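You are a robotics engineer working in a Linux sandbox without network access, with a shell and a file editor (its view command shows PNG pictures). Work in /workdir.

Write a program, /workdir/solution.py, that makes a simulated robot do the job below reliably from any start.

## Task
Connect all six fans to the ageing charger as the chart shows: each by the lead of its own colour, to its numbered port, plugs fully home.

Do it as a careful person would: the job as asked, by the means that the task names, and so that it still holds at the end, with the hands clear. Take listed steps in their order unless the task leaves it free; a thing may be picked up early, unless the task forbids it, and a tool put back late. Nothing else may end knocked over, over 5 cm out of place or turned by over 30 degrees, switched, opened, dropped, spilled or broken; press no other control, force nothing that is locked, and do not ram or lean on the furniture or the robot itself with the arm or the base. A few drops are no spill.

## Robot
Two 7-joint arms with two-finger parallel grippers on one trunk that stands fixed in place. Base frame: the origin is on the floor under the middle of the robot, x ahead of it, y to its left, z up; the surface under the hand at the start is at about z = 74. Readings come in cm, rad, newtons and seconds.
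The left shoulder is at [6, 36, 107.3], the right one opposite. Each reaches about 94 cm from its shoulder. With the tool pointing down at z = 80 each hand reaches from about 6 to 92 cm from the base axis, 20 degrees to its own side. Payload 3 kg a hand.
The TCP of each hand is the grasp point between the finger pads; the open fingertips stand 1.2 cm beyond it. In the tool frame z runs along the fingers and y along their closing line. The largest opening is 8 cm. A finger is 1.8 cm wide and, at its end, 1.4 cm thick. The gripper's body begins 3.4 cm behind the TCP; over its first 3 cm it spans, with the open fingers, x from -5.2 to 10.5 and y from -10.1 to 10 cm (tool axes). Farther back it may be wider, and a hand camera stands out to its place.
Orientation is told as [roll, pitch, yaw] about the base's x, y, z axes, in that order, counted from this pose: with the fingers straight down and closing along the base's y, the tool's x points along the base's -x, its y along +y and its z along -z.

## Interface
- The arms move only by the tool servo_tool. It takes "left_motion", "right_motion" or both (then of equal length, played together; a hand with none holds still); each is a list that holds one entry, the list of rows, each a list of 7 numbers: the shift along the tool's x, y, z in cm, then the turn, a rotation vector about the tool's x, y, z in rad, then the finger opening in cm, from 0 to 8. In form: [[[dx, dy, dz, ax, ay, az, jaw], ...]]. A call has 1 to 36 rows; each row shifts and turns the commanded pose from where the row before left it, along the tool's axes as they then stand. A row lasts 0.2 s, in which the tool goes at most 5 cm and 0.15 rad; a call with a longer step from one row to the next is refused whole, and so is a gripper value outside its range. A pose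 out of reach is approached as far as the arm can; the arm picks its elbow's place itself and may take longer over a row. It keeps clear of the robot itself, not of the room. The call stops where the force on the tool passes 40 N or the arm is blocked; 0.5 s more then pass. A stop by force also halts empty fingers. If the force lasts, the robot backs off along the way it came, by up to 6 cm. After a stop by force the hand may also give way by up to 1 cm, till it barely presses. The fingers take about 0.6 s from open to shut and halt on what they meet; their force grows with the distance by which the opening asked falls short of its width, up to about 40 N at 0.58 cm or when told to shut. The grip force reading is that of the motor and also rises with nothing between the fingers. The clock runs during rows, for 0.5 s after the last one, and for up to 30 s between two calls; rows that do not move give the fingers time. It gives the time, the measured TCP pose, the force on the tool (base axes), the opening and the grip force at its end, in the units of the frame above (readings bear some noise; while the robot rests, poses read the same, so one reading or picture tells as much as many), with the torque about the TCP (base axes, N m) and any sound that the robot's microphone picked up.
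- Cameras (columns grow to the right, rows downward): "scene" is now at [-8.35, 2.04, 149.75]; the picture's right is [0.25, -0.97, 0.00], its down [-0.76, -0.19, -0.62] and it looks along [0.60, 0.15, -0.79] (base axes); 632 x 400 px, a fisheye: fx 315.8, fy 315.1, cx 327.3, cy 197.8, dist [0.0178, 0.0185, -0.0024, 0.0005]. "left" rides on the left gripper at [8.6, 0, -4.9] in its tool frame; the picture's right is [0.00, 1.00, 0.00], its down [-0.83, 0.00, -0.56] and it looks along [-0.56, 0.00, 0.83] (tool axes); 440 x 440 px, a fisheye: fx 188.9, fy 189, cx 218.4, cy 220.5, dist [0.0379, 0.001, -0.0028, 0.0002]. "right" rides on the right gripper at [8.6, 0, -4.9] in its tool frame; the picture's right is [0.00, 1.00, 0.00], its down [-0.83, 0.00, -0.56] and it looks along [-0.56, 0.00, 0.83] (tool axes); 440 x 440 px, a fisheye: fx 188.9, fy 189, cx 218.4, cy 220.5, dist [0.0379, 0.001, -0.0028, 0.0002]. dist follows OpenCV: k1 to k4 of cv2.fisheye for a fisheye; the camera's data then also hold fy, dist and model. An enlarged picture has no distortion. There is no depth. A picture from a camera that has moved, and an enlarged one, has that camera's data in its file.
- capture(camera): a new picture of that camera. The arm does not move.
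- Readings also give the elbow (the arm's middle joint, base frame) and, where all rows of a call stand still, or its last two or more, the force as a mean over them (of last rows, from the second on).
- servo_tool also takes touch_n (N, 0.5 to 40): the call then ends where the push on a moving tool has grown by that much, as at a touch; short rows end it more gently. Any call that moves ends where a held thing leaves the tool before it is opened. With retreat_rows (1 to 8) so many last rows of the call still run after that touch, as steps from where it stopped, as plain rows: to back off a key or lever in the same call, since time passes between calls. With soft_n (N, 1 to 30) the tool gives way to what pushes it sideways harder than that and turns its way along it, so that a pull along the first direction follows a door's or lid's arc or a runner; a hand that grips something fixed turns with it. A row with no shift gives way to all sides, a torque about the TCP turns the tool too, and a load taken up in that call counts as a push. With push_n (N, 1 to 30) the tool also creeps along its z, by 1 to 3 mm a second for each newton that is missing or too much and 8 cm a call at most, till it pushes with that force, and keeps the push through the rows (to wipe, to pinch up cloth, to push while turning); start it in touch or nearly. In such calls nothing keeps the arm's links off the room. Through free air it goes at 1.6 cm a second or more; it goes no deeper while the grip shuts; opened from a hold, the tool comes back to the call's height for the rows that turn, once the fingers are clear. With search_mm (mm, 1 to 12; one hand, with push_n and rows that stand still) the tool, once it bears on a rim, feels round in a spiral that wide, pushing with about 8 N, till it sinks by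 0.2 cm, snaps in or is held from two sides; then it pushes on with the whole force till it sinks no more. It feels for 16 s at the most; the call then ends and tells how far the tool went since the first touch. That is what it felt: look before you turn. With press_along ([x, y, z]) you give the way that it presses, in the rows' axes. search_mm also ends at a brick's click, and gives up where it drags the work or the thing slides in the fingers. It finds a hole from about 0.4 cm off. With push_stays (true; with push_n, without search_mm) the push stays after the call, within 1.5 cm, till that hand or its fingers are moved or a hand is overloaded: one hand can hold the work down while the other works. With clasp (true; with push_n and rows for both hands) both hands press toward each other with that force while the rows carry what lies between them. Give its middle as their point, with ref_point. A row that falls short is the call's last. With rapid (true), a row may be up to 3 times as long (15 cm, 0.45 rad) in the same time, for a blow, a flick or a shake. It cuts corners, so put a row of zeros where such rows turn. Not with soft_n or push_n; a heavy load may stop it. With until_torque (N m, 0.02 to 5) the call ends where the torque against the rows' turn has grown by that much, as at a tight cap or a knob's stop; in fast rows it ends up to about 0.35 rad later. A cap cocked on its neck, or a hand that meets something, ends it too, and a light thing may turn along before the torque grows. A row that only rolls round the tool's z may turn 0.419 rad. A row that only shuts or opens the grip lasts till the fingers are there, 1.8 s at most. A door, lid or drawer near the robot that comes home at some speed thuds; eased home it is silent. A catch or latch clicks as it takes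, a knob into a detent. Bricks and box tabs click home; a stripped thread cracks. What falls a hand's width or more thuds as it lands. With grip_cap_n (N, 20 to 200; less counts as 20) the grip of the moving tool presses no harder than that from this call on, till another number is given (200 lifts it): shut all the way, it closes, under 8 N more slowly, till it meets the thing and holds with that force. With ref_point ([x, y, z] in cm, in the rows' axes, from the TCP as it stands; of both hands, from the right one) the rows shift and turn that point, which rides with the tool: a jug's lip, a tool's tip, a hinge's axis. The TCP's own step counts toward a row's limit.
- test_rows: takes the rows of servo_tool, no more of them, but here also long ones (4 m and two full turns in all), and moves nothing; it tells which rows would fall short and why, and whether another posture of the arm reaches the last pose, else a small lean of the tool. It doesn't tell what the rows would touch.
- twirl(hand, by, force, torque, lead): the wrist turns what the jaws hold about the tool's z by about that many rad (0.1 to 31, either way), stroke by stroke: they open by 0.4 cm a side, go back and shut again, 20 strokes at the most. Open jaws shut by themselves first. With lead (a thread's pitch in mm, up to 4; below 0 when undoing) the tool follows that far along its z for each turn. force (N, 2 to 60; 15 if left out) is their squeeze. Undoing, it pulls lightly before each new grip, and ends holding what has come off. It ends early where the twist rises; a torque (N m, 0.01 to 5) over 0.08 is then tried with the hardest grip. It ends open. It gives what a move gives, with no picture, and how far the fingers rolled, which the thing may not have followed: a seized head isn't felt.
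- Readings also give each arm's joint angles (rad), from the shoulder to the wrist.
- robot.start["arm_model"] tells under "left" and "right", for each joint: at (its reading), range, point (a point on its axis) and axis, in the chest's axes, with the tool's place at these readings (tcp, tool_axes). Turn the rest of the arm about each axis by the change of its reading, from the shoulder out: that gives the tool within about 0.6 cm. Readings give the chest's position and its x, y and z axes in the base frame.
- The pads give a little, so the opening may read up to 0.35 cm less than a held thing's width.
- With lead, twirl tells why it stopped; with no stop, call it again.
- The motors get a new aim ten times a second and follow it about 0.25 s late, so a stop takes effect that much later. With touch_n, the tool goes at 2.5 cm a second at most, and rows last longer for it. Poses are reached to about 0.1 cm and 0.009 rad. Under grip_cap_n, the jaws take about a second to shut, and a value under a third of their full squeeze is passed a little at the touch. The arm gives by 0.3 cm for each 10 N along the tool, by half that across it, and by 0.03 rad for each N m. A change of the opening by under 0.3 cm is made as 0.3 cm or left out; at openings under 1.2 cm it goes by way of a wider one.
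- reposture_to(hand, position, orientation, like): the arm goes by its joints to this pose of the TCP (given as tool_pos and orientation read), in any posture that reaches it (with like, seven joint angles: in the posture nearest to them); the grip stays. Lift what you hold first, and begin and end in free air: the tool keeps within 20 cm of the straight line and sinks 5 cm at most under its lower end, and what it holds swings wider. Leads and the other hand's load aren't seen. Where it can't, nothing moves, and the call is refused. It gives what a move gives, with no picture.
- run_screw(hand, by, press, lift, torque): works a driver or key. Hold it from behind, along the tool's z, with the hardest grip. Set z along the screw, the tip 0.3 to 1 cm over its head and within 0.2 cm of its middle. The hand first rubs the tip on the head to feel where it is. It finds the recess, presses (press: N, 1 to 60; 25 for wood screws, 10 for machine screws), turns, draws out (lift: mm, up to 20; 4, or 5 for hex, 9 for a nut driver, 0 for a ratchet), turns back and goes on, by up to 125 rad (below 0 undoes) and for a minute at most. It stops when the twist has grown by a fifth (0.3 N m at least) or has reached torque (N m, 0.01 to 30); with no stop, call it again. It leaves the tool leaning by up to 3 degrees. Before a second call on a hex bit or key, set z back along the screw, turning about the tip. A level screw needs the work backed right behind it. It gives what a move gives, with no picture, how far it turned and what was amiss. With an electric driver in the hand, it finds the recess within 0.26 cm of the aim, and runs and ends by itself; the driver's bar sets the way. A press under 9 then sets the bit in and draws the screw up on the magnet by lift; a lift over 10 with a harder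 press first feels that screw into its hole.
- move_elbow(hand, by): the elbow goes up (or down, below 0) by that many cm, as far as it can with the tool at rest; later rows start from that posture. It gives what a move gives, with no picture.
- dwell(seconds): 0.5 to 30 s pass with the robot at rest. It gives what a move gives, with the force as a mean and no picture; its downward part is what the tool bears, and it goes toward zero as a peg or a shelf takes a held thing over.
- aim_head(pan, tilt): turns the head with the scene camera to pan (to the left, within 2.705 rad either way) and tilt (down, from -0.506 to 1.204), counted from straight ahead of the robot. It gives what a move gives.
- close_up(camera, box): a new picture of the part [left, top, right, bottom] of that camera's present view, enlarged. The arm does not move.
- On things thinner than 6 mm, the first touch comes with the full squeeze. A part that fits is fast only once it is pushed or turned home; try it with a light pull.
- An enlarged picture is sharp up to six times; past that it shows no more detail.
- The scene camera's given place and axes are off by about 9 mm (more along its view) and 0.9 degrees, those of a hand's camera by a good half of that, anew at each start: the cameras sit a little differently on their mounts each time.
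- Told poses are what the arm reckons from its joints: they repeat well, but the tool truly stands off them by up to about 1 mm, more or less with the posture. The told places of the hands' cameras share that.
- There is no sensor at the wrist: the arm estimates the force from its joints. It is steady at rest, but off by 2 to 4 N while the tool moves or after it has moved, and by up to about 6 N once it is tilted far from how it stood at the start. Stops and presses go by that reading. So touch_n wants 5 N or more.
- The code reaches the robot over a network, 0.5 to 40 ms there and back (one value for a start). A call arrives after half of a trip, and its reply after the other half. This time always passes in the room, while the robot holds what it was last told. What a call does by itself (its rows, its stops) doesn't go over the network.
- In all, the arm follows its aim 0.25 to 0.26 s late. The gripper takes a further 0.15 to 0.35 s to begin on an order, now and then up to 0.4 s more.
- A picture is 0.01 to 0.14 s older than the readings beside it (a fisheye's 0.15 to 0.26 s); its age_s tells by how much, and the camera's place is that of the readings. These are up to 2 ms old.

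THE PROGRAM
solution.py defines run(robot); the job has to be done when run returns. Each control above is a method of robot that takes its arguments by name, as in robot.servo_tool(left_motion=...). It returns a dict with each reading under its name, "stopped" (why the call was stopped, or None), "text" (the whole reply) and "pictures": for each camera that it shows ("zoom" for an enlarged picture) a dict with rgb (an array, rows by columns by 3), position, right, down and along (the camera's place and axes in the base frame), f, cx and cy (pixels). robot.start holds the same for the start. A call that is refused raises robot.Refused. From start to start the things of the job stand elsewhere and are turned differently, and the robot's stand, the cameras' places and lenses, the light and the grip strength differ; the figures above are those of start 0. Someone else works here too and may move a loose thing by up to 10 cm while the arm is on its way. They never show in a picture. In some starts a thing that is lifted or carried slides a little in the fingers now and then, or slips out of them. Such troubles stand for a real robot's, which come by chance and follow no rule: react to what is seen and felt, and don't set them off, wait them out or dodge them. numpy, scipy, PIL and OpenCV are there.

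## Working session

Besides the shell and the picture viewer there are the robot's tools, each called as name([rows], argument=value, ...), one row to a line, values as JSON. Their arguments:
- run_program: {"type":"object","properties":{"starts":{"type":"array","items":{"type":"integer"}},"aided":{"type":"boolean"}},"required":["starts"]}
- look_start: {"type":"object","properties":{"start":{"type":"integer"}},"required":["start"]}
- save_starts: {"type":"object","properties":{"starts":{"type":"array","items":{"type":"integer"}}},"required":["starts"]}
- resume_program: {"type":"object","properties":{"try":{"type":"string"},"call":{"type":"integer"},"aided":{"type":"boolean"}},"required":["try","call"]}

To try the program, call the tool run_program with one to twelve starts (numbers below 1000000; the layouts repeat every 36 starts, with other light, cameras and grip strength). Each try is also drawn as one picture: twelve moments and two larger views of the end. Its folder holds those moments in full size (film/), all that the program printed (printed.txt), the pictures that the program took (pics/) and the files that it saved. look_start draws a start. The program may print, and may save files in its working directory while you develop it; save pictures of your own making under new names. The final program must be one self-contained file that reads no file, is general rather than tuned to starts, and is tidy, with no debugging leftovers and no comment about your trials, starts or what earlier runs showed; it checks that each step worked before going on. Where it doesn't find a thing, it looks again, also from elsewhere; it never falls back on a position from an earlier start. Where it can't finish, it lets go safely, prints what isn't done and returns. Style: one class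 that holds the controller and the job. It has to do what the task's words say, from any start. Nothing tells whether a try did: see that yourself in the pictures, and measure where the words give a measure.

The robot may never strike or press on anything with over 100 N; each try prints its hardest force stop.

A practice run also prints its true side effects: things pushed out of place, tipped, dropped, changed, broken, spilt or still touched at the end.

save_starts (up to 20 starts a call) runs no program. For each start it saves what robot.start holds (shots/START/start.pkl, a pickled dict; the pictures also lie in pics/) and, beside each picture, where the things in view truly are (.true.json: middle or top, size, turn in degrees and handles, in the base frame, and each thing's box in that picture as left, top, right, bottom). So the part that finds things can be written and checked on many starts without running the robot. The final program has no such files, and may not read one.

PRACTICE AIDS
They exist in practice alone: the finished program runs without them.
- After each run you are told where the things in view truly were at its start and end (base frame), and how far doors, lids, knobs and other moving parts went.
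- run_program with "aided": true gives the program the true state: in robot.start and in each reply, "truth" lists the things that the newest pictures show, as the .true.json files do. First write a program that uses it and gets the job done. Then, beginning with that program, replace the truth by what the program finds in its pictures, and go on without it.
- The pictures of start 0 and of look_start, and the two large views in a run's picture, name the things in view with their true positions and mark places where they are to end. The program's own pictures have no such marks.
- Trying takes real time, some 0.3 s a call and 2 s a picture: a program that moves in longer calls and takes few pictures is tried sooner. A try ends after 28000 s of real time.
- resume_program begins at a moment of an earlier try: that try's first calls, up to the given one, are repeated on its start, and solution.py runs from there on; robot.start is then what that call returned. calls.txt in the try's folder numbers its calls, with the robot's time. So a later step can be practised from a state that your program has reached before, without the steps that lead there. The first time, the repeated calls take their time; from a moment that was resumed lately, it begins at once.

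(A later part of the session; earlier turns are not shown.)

```bash
cd /workdir; sed -n 95,620p solution.py
```

```text
def grid(*axes):
    return np.stack(np.meshgrid(*axes, indexing="ij"), -1)


class ChargerJob:
    def __init__(self, robot):
        self.robot = robot
        self.state = robot.start
        self.aim = {hand: self.hand_pose(hand) for hand in HANDS}
        self.jaw = {hand: 8.0 for hand in HANDS}
        self.snapped = self.in_doubt = False
        self.shoulders = {hand: np.add(robot.start["chest position"], robot.start["arm_model"][hand]["point"][0])
                          for hand in HANDS}
        self.posture = {hand: [float(angle) for angle in robot.start[hand + "_joint angles"]] for hand in HANDS}
        self.lens = {hand: robot.start["pictures"][hand] for hand in HANDS}
        self.mount = {hand: inverse(self.aim[hand]) @ self.told_pose(self.lens[hand]) for hand in HANDS}
        self.mount_error = {camera: np.eye(4) for camera in HANDS + ("scene",)}
        self.balance = {camera: np.ones(3, np.float32) for camera in self.mount_error}
        self.bench = None
        self.benches = {}
        self.ports = {}
        self.plugs = {}
        self.seated = set()
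        self.barred = collections.defaultdict(list)
        self.attempts = collections.Counter()
        self.missed = collections.defaultdict(list)
        self.awkward = collections.defaultdict(list)
        self.presses = collections.Counter()
        self.toppled = collections.defaultdict(list)
        self.unable = {}
        self.slack = {}
        self.chart = {}
        self.active = None

    # ---------------------------------------------------------------- arms

    def call(self, control, **arguments):
        self.state = getattr(self.robot, control)(**arguments)
        self.snapped |= "snap" in str(self.state.get("heard"))
        self.in_doubt |= "pop" in str(self.state.get("heard"))
        return self.state["stopped"]

    def hand_pose(self, hand):
        return pose(*self.state[hand + "_tool_pos"], *self.state[hand + "_orientation"])

    def force(self, hand):
        return np.array(self.state[hand + "_ft_force"])

    def rows(self, hand, targets, step, turn):
        """The rows that lead through the poses; a wide turn goes the way round that the wrist allows."""
        here, rows, targets = self.aim[hand].copy(), [], list(targets)
        while targets:
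            turning = (self.wrist_angle(hand, targets[0]) - self.wrist_angle(hand, here)) * SIDE[hand]
            detour = pose(*here[:3, 3], *angles(here) + [0, 0, np.sign(turning)])
            target = detour if abs(turning) > 2 else targets.pop(0)
            shift = target[:3, 3] - here[:3, 3]
            spin = Rotation.from_matrix(here[:3, :3].T @ target[:3, :3]).as_rotvec()
            count = int(max(1, np.ceil(np.linalg.norm(shift) / step), np.ceil(np.linalg.norm(spin) / turn)))
            axes = here[:3, :3]
            for _ in range(count):
                rows.append([*(TOOL_AXES @ axes.T @ shift / count), *(TOOL_AXES @ spin / count), self.jaw[hand]])
                axes = axes @ Rotation.from_rotvec(spin / count).as_matrix()
            here = target
        return [[float(value) for value in row] for row in rows]

    def move(self, hand, *targets, jaw=None, step=4.8, turn=0.145, settle=0, pressing=False, **options):
        """Moves through the poses; returns why it was stopped, or None."""
        if jaw is not None:
            self.jaw[hand] = float(np.clip(jaw, 0, 8))
        rows = self.rows(hand, targets, step, turn) + [[0.0] * 6 + [self.jaw[hand]]] * settle
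        for first in range(0, len(rows), 36):
            stopped = self.call("servo_tool", **{hand + "_motion": [rows[first:first + 36]]}, **options)
            if stopped:
                if "blocked" in stopped:
                    self.call("move_elbow", hand=hand, by=20)
                self.aim[hand] = self.hand_pose(hand)
                return stopped
        if targets:
            self.aim[hand] = targets[-1]
        if pressing or self.arrived(hand):
            return None
        self.call("dwell", seconds=1)
        if self.arrived(hand):
            return None
        self.aim[hand] = self.hand_pose(hand)
        return "fell short"

    def arrived(self, hand):
        off = inverse(self.aim[hand]) @ self.hand_pose(hand)
        return np.linalg.norm(off[:3, 3]) < 0.85 and np.linalg.norm(angles(off)) < 0.04

    def overreach(self, hand, target):
        """By how much the wrist would have to go beyond its easy reach for this pose."""
        x, y, z = placed(inverse(target), self.shoulders[hand]) - [0, 0, 20.7]
        return np.hypot(np.hypot(x, y) - 8.8, z) - WRIST_REACH

    def wrist_angle(self, hand, target):
        """The angle of the arm's last joint that gives the hand this heading."""
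        x, y, _ = target[:3, 3] - self.shoulders[hand]
        least = np.mean(WRIST_RANGE) - np.pi
        return ((angles(target)[2] - np.arctan2(y, x)) * SIDE[hand] - least) % (2 * np.pi) + least

    def wrist_turns(self, hand, target):
        return WRIST_RANGE[0] < self.wrist_angle(hand, target) < WRIST_RANGE[1]

    def within_reach(self, hand, target):
        """The pose, drawn toward the arm's own side of the trunk as far as its reach asks."""
        while self.overreach(hand, target) > 0 and target[0, 3] > 30:
            target = pose(-0.4, 0.2 * SIDE[hand]) @ target
        return target

    def set_jaw(self, hand, opening):
        self.move(hand, jaw=opening, settle=1, pressing=True)
        return self.state[hand + "_grip_width"]

    def ease_open(self, hand, opening):
        """Opens the fingers in small steps; returns why they were stopped, or None."""
        width = self.state[hand + "_grip_width"]
        for step in np.linspace(width, opening, max(1, int((opening - width) / 0.45)) + 1)[1:]:
            if stopped := self.move(hand, jaw=step, settle=1, pressing=True):
                return stopped
        return None

    def raised(self, hand, height):
        return lifted(self.aim[hand], height)

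    def travel(self, hand, target, height):
        """Rises and goes through free air to a pose, in a new posture if need be; returns whether it got near."""
        def near():
            off = inverse(target) @ self.hand_pose(hand)
            return np.linalg.norm(off[:3, 3]) < 8 and np.linalg.norm(angles(off)) < 0.3

        stopped = self.move(hand, self.raised(hand, height), target, settle=STILL)
        if stopped and "limit" in stopped:
            raise RuntimeError(f"the {hand} hand met something")
        if not near():
            target = lifted(target, 20)
            self.move(hand, self.raised(hand, 20))
            with contextlib.suppress(self.robot.Refused):
                self.call("reposture_to", hand=hand, position=target[:3, 3].tolist(),
                          orientation=angles(target).tolist(), like=self.posture[hand])
                self.aim[hand] = self.hand_pose(hand)
        self.aim[hand] = pose(*(self.hand_pose(hand) - self.aim[hand])[:3, 3] / 2) @ self.aim[hand]
        return near()

    def park(self, hand):
        if not self.travel(hand, pose(44, 47 * SIDE[hand], TABLE_Z + 26), 17):
            raise RuntimeError(f"the {hand} arm can't make way")
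        if self.active == hand:
            self.active = None

    def use(self, hand):
        if self.active not in (None, hand):
            self.park(self.active)
        self.active = hand
        self.bench = self.benches.get(hand, self.bench)

    # ---------------------------------------------------------------- cameras

    @staticmethod
    def told_pose(picture):
        matrix = np.eye(4)
        axes = np.array([picture["right"], picture["down"], picture["along"]], float).T
        matrix[:3, :3] = Rotation.from_matrix(axes).as_matrix()
        matrix[:3, 3] = picture["position"]
        return matrix

    def as_view(self, camera, picture):
        view = dict(picture, camera=camera, told=self.told_pose(picture))
        view["pose"] = view["told"] @ self.mount_error[camera]
        if camera in HANDS:
            view["hand"] = view["told"] @ inverse(self.mount[camera])
        return view

    def capture(self, camera):
        return self.as_view(camera, self.robot.capture(camera=camera)["pictures"][camera])

    def close_up(self, camera, points, whole=None):
        """An enlarged view of the part of the room that holds these points."""
        if whole is None:
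            whole = dict(self.lens[camera], pose=self.hand_pose(camera) @ self.mount[camera] @ self.mount_error[camera])
        pixels = self.project(whole, np.reshape(points, (-1, 3)))
        size = np.array(whole["rgb"].shape[1::-1])
        low = np.clip(np.floor(pixels.min(0)), 0, size - 24)
        high = np.clip(np.ceil(pixels.max(0)), low + 23, size - 1)
        reply = self.robot.close_up(camera=camera, box=[int(value) for value in (*low, *high)])
        return self.as_view(camera, reply["pictures"]["zoom"])

    @staticmethod
    def project(view, points):
        local = (np.asarray(points, float) - view["pose"][:3, 3]) @ view["pose"][:3, :3]
        if view.get("model") == "fisheye":
            across = np.maximum(np.linalg.norm(local[..., :2], axis=-1), 1e-9)
            angle = np.arctan2(across, local[..., 2])
            scale = angle * np.polyval([*view["dist"][::-1], 1], angle ** 2) / across
        else:
            scale = 1 / np.maximum(local[..., 2], 1e-3)
        return local[..., :2] * scale[..., None] * [view["f"], view.get("fy", view["f"])] + [view["cx"], view["cy"]]

    @staticmethod
    def on_plane(view, pixels, point, normal):
        """Where the rays through these pixels of an enlarged view meet a plane."""
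        pixels = np.asarray(pixels, float)
        local = np.concatenate([(pixels - [view["cx"], view["cy"]]) / view["f"], np.ones_like(pixels[..., :1])], -1)
        rays, origin = local @ view["pose"][:3, :3].T, view["pose"][:3, 3]
        return origin + rays * (((point - origin) @ normal) / (rays @ normal))[..., None]

    @staticmethod
    def sample(image, pixels, outside=0.0):
        pixels = np.asarray(pixels, np.float32)
        flat = pixels.reshape(-1, pixels.shape[-2], 2)
        values = cv2.remap(image, flat[..., 0], flat[..., 1], cv2.INTER_LINEAR, borderValue=(outside,) * 3)
        return values.reshape(pixels.shape[:-1] + image.shape[2:])

    def seen_at(self, view, points, image=None, outside=0.0):
        image = view["rgb"].astype(np.float32) if image is None else image
        return self.sample(image, self.project(view, points), outside)

    @staticmethod
    def box(frame, xs, ys, zs):
        return placed(frame, grid(xs, ys, zs).reshape(-1, 3))

    # ---------------------------------------------------------------- the bench

    def on_bench(self, points):
        return placed(inverse(self.bench), points)

    def drawn_back(self, target, distance):
        """The pose, that much farther from the bench's face."""
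        return pose(*-distance * self.bench[:3, 0]) @ target

    def find_racks(self, view):
        """The bench's rough pose, from the two wooden racks either side of the charger."""
        xs, ys, cell = np.arange(25, 115, 0.5), np.arange(-70, 70, 0.5), 0.5
        rgb = self.seen_at(view, grid(xs, ys, [TABLE_Z + 3.0])[:, :, 0]) + 4
        table = np.median(rgb[(xs > 45) & (xs < 85)][:, np.abs(ys) < 45], (0, 1))
        red, green, blue = np.moveaxis(rgb / table, -1, 0)
        wood = np.clip((0.7 - blue / red) / 0.2, 0, 1) * np.clip((0.92 - green / red) / 0.12, 0, 1) * (green > blue)
        offsets = grid(np.arange(-25, 25.1, cell), np.arange(-45, 45.1, cell), [0.0])[:, :, 0]
        best = (0.12, None)
        for yaw in np.radians(np.arange(-24, 25, 2)):
            ahead, aside, _ = np.moveaxis(np.abs(placed(pose(x=-4.5) @ pose(yaw=-yaw), offsets)), -1, 0)
            racks = (ahead < 7.5) & (aside > 10.5) & (aside < 32.5)
            around = (ahead < 12) & (aside < 37) & ~racks
            template = (racks / racks.sum() - around / around.sum()).astype(np.float32)
            score = cv2.filter2D(wood, -1, template, borderType=cv2.BORDER_CONSTANT)
            i, j = np.unravel_index(score.argmax(), score.shape)
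            if score[i, j] > best[0]:
                best = (score[i, j], pose(xs[i], ys[j], TABLE_Z, yaw=yaw))
        return best[1]

    @staticmethod
    def dark_marks(bright, size, share):
        """Label picture and boxes (left, top, width, height, area) of the marks darker than their ground."""
        ground = cv2.morphologyEx(cv2.GaussianBlur(bright, (0, 0), 1), cv2.MORPH_CLOSE, np.ones((size, size)))
        _, labels, boxes, _ = cv2.connectedComponentsWithStats((bright < share * ground).astype(np.uint8))
        return labels, boxes

    @staticmethod
    def match_colours(samples, palette):
        """Names six samples of colour after a palette, each name once."""
        def tints(colours):
            logs = np.log(np.array(colours, float) + 0.05)
            logs -= logs.mean(0)
            logs -= logs.mean(1, keepdims=True)
            return logs / np.linalg.norm(logs)

        gaps = np.linalg.norm(tints(samples)[:, None] - tints([palette[colour] for colour in COLOURS]), axis=2)
        return [COLOURS[index] for index in linear_sum_assignment(gaps ** 2)[1]]

    def read_chart(self, view):
        """The port number for each colour: each ruled line of the chart joins a swatch to a digit."""
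        cell = 0.06
        points = placed(self.bench, grid([CHART_X], np.arange(26, -26, -cell), np.arange(36, 4, -cell))[0])
        rgb = np.ascontiguousarray(self.seen_at(view, points).transpose(1, 0, 2))
        labels, boxes = self.dark_marks(rgb.mean(2), 31, 0.7)
        lines = sorted((box for box in boxes if 7 < box[2] * cell < 14 and box[3] * cell < 0.9), key=lambda box: box[1])
        swatches, glyphs = [], []
        for left, top, width, height, _ in lines:
            row, column = top + height // 2, int(left - 1.31 * width)
            digits = [(index, box) for index, box in enumerate(boxes) if 0.1 < (box[0] - left - width) / width < 0.5
                      and abs(box[1] + box[3] / 2 - row) * cell < 0.9 and 1.5 < box[3] * cell < 3.5]
            if len(digits) == 1 and column > 10:
                index, (x, y, w, h, _) = digits[0]
                ink = (labels[y:y + h, x:x + w] == index).astype(np.float32)
                glyphs.append(cv2.resize(ink, (5, 8), interpolation=cv2.INTER_AREA).ravel())
                swatches.append(np.median(rgb[row - 8:row + 8, column - 10:column + 10], (0, 1)))
        if len(glyphs) != len(COLOURS):
            return None
        patterns = [[int(level) for level in digit.replace(" ", "")] for digit in DIGITS]
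        likeness = np.corrcoef(glyphs, patterns)[:6, 6:]
        rows, numbers = linear_sum_assignment(-likeness)
        if likeness[rows, numbers].min() < 0.5:
            return None
        return dict(zip(self.match_colours(swatches, LEAD_COLOURS), (int(number) + 1 for number in numbers)))

    def find_bench(self):
        """Finds the racks and reads the chart with the head's camera."""
        for pan, tilt in HEAD_VIEWS:
            self.call("aim_head", pan=pan, tilt=tilt)
            view = self.capture("scene")
            self.bench = self.find_racks(view)
            if self.bench is not None:
                sheet = self.box(self.bench, [CHART_X], [-24, 24], [6, 34])
                self.chart = self.read_chart(self.close_up("scene", sheet, view))
                if self.chart:
                    return True
        return False

    def viewpoint(self, hand, point, distance, bearing, elevation, slant=0.6):
        """A pose of the hand whose camera looks at a point, slant radians ahead of the fingers' way."""
        ray = pose(*point, yaw=angles(self.bench)[2] + bearing) @ pose(pitch=elevation)
        eye = ray @ pose(x=-distance, pitch=slant - np.pi / 2)
        return self.within_reach(hand, eye @ pose(*-(self.mount[hand] @ self.mount_error[hand])[:3, 3]))

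    def brightness_at(self, view, points):
        return self.seen_at(view, points, view["rgb"].max(2).astype(np.float32), np.nan)

    def find_port_row(self, view):
        """Where six solid dark slots stand in an even row on the charger's face, from left to right."""
        cell, best = 0.04, (np.inf, [])
        for depth in range(-8, 9, 2):
            points = placed(self.bench, grid([depth], np.arange(17, -17, -cell), np.arange(0, 8, cell))[0])
            _, boxes = self.dark_marks(np.nan_to_num(self.brightness_at(view, points)), 35, 0.5)
            _, _, heights, widths, areas = (boxes * [1, 1, cell, cell, cell ** 2]).T
            solid = (np.abs(widths - 1.4) < 0.5) & (np.abs(heights - 0.65) < 0.3) & (areas > 0.7 * widths * heights)
            slots = boxes[solid, 1::-1] + boxes[solid, 3:1:-1] / 2
            for first, last in itertools.permutations(slots, 2):
                gaps = np.linalg.norm(np.linspace(first, last, 6)[:, None] - slots, axis=2) * cell
                stretch = abs((last[0] - first[0]) * cell - 15)
                if gaps.min(1).max() < 0.3 and stretch < min(best[0], 3):
                    best = stretch, points[tuple(slots[gaps.argmin(1)].astype(int).T)]
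        return best[1]

    def find_port(self, view, middle, kind, reach):
        """Looks on the bench's face for a port's dark mouth, within reach (sideways, upward) of a point."""
        cell, rim = 0.01, 8
        frame = pose(*middle, yaw=angles(self.bench)[2])
        half = np.round(np.array(PORT_SIZE[kind]) / 2 / cell).astype(int)
        span = np.round(np.array(reach) / cell).astype(int)
        ys, zs = (np.arange(-count, count + 1) * cell for count in half + span + rim)
        bright = self.brightness_at(view, placed(frame, grid([0.0], ys, zs)[0]))
        if not np.isfinite(bright).all():
            return None
        beyond = (np.abs(grid(*(np.arange(-count, count + 1) for count in half + rim))) - half).max(-1)
        ring, lining = beyond > 0, (beyond <= 0) & (beyond > -rim)
        template = (ring / ring.sum() - lining / lining.sum()).astype(np.float32)
        score = cv2.matchTemplate(np.log(cv2.GaussianBlur(bright, (0, 0), 1.5) + 20), template, cv2.TM_CCORR)
        shift = np.array(np.unravel_index(score.argmax(), score.shape)) - span
        if score.max() < 0.15 or (np.abs(shift) >= span).any():
            return None
        return placed(frame, [0, *(shift * cell)])

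    def adjust(self, hand, sightings):
        """Fits the bench's pose and the camera's seat on the hand to (view, ports, pixels) sightings."""
        def unpack(values):
            return self.bench @ pose(*values[:3], yaw=values[3]), pose(*values[4:10]), values[10:].reshape(-1, 3)

        def misses(values):
            bench, error, drifts = unpack(values)
            seen = [self.project(dict(view, pose=view["told"] @ error), placed(bench, ports) + drift) - pixels
                    for (view, ports, pixels), drift in zip(sightings, drifts)]
            priors = values[4:7] / 0.6, values[7:10] / 0.01, [(bench[2, 3] - TABLE_Z) / 0.03], drifts.ravel() / 0.05
            return np.concatenate([*priors, np.concatenate(seen).ravel() / 0.25])

        fit = least_squares(misses, np.zeros(10 + 3 * len(sightings)), loss="soft_l1", f_scale=2, x_scale="jac")
        self.bench, self.mount_error[hand], _ = unpack(fit.x)
        return np.median(np.abs(fit.fun))

    def sight_ports(self, hand, ports, kind, sightings, *stand):
        """Looks at some ports from one place and, if it sees them, refines the fit; returns the view."""
        ports = np.array(ports)
        self.move(hand, self.viewpoint(hand, placed(self.bench, ports.mean(0)), *stand), jaw=8, settle=STILL)
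        margin = (-2.0, 2.0) if sightings else (-8.0, 8.0)
        view = self.close_up(hand, [self.box(self.bench @ pose(*port), [0], margin, margin) for port in ports])
        guesses = self.find_port_row(view) if kind == "wide" else placed(self.bench, ports)
        found = [self.find_port(view, guess, kind, (0.5, 0.3)) for guess in guesses]
        seen = [index for index, point in enumerate(found) if point is not None]
        if len(seen) < 0.6 * len(ports):
            return None
        sightings.append((view, ports[seen], self.project(view, [found[index] for index in seen])))
        miss = self.adjust(hand, sightings)
        return view if miss < 3 else None

    def calibrate(self, hand):
        """Places the bench and the hand's camera by the ports; returns the colours of the fans on that side."""
        side, sightings = SIDE[hand], []
        self.use(hand)
        for distance, bearing, elevation in CHARGER_VIEWS:
            if len(sightings) < 5:
                stand = distance if sightings else 30, bearing * side, elevation
                self.sight_ports(hand, CHARGER_PORTS, "wide", sightings, *stand)
        if len(sightings) < 3:
            return None
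        ports = [port for port in FAN_PORTS if port[1] * side > 0]
        for distance, bearing, elevation in RACK_VIEWS:
            view = self.sight_ports(hand, ports, "narrow", sightings, distance, bearing * side, elevation)
            if view is not None:
                self.benches[hand] = self.bench
                self.read_table(view)
                faces = [self.box(self.bench @ pose(*port), [0], np.linspace(-0.9, 0.9, 10), np.linspace(-1.3, -0.7, 5))
                         for port in ports]
                return list(np.median(self.seen_at(view, np.array(faces)), 1) * self.balance[hand])
        return None

    def survey(self):
        """Finds the port that each plug belongs in."""
        for hand in HANDS:
            self.park(hand)
        if not self.find_bench():
            return False
        fans = []
        for hand in HANDS:
            fans += self.calibrate(hand) or []
        if len(fans) < len(FAN_PORTS):
            return False
        for colour, port in zip(self.match_colours(fans, FAN_COLOURS), FAN_PORTS):
            self.ports[colour, "narrow"] = pose(*port)
            self.ports[colour, "wide"] = pose(*CHARGER_PORTS[self.chart[colour] - 1])
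        return True

    # ---------------------------------------------------------------- loose plugs

    def tints(self, view):
        """Each pixel's brightness, and its colour as a departure from the table's grey."""
        rgb = cv2.GaussianBlur(view["rgb"].astype(np.float32), (0, 0), 0.7) * self.balance[view["camera"]]
        bright = rgb.mean(2)
        return bright, (rgb - bright[..., None]) / (bright[..., None] + 6)

    @staticmethod
    def hue_match(tint, lit, colour):
        way = np.array(LEAD_COLOURS[colour]) / np.mean(LEAD_COLOURS[colour]) - 1
        along = tint @ way / np.linalg.norm(way)
        across = np.sqrt(np.maximum((tint ** 2).sum(-1) - along ** 2, 0))
        share = along * lit / np.linalg.norm(way) / np.mean(LEAD_COLOURS[colour])
        match = np.clip((along - 1.5 * across - 0.06) / 0.1, 0, 1) * np.clip((share - 0.2) / 0.4, 0, 1)
        return match.astype(np.float32)

    def read_table(self, view):
        """Adds to a view of the table the masks of each lead's colour and of all that is not bare table."""
        rows, columns = view["rgb"].shape[:2]
        pixels = grid(np.arange(4, rows, 8), np.arange(4, columns, 8))[..., ::-1]
        ahead = self.on_bench(self.on_plane(view, pixels, self.bench[:3, 3], self.bench[:3, 2]))[..., 0]
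        bare = (ahead > -33) & (ahead < -0.5)
        coarse = cv2.blur(view["rgb"].astype(np.float32), (4, 4))[4::8, 4::8]
        grey = np.median(coarse[bare] if bare.any() else coarse.reshape(-1, 3), 0) + 1
        self.balance[view["camera"]] = grey.mean() / grey
        bright, tint = self.tints(view)
        table = ndimage.percentile_filter(np.where(bare, coarse.mean(2), grey.mean()), 40, size=25)
        lit = bright / (cv2.resize(table, (columns, rows)) + 1)
        strength = np.linalg.norm(tint, axis=2)
        view["masks"] = {colour: self.hue_match(tint, lit, colour) for colour in COLOURS if colour != "white"}
        view["masks"]["white"] = np.clip((lit - 1.25) / 0.35, 0, 1) * np.clip((0.24 - strength) / 0.08, 0, 1)
        view["clutter"] = np.maximum(np.clip((lit - 1.25) / 0.35, 0, 1), np.clip((strength - 0.12) / 0.1, 0, 1))
        return view

    def cover(self, view, plug, kind, margin, metal=False):
        """The pixels that a plug's body, or its metal, takes up."""
        length, width, height = np.array(PLUG_SIZE[kind]) / 2 + margin
        span = [length - 2 * margin, length + METAL[kind]] if metal else [-length, length]
        corners = self.project(view, self.box(plug, span, [-width, width], [-height, height]))
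        hull = cv2.convexHull(np.clip(corners, -3000, 3000).round().astype(np.int32))
        return cv2.fillConvexPoly(np.zeros(view["rgb"].shape[:2], np.uint8), hull, 1) > 0

    def labels(self, view, plug, key):
        """What each pixel shows: a lead (by its colour's index), the bare table, or the plug at that pose itself."""
        masks = np.array([view["masks"][colour] for colour in COLOURS])
        label = np.where(masks.max(0) > 0.5, masks.argmax(0), BARE)
        label[self.cover(view, plug, key[1], 0.1) & np.isin(label, [BARE, COLOURS.index(key[0])])] = ITSELF
        label[self.cover(view, plug, key[1], 0.1, metal=True) & (label == COLOURS.index("white"))] = ITSELF
        return label

    def loose_mask(self, view, colour):
        """The mask of a lead without its seated plugs; undecided where another lead may hide it."""
        mask = np.maximum(view["masks"][colour], 0.45 * np.max([view["masks"][other] for other in COLOURS], 0))
        for kind in ENDS:
            if (colour, kind) in self.seated:
                mask[self.cover(view, self.home((colour, kind)), kind, 0.4)] = 0
        return mask

    def top_view(self, views, layer, frame, xs, ys):
        """The mean of a mask of several views, laid out on a plane; below zero where none sees it."""
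        points = placed(frame, grid(xs, ys, [0.0])[:, :, 0])
        layers = np.array([self.seen_at(view, points, layer(view), np.nan) for view in views])
        count = np.isfinite(layers).sum(0)
        return np.where(count > 0, np.nansum(layers, 0) / np.maximum(count, 1), -1).astype(np.float32)

    @staticmethod
    def stencil(kind, yaw, cell):
        length, width, _ = PLUG_SIZE[kind]
        span = np.arange(-int(3.2 / cell), int(3.2 / cell) + 1) * cell
        x, y, _ = np.moveaxis(placed(pose(yaw=-yaw), grid(span, span, [0.0])[:, :, 0]), -1, 0)
        beyond = np.maximum(np.abs(x) - length / 2, np.abs(y) - width / 2)
        body = np.clip(0.5 - beyond / cell, 0, 1)
        tail = (x < -length / 2) & (x > -length / 2 - 1.6) & (np.abs(y) < 0.25)
        nose = (x > length / 2 + METAL[kind] + 0.2) & (x < 3.1) & (np.abs(y) < 0.3)
        margin = (1 - body) * (beyond < 0.45) * (np.abs(y) > np.where(x < 0, 0.4, width / 2))
        parts = (0.8, body), (0.2, tail), (-0.8, margin), (-0.2, nose)
        return sum(weight * part / part.sum() for weight, part in parts).astype(np.float32)

    def spot_plugs(self, views, colour, kinds, xs, ys, height=0.5):
        """The likeliest poses of these ends of a lead, within a patch of the bench's table."""
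        cell, frame = xs[1] - xs[0], self.bench @ pose(z=height)
        mask = np.maximum(self.top_view(views, lambda view: self.loose_mask(view, colour), frame, xs, ys), 0)
        mask[xs > -0.4] = 0
        yaws = np.radians(np.arange(-180, 180, 8))
        scores = np.array([[cv2.filter2D(mask, -1, self.stencil(kind, yaw, cell), borderType=cv2.BORDER_CONSTANT)
                            for yaw in yaws] for kind in kinds])
        spots = placed(frame, grid(xs, ys, [0.0])[:, :, 0])

        def near(point, radius):
            return np.linalg.norm((spots - point)[..., :2], axis=2) < radius

        best, blobs = scores.max(1) - 0.5, []
        for point in itertools.chain(*(self.missed[colour, kind] for kind in kinds)):
            best[:, near(point, 3.5)] *= 0.3
        while len(blobs) < len(kinds) and best.max() > 0:
            middle = spots[np.unravel_index(best.max(0).argmax(), mask.shape)]
            peaks = [np.unravel_index(np.where(near(middle, 0.6), layer, -2).argmax(), mask.shape) for layer in best]
            blobs.append([(best[index, i, j], frame @ pose(xs[i], ys[j], yaw=yaws[scores[index, :, i, j].argmax()]))
                          for index, (i, j) in enumerate(peaks)])
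            _, plug = max(blobs[-1], key=lambda blob: blob[0])
            best[:, near(middle, 1.8) | near(placed(plug, [-2.4, 0, 0]), 1.1)] = -1
        if not blobs:
            return {}
        pairs = zip(*linear_sum_assignment([[-score for score, _ in blob] for blob in blobs]))
```

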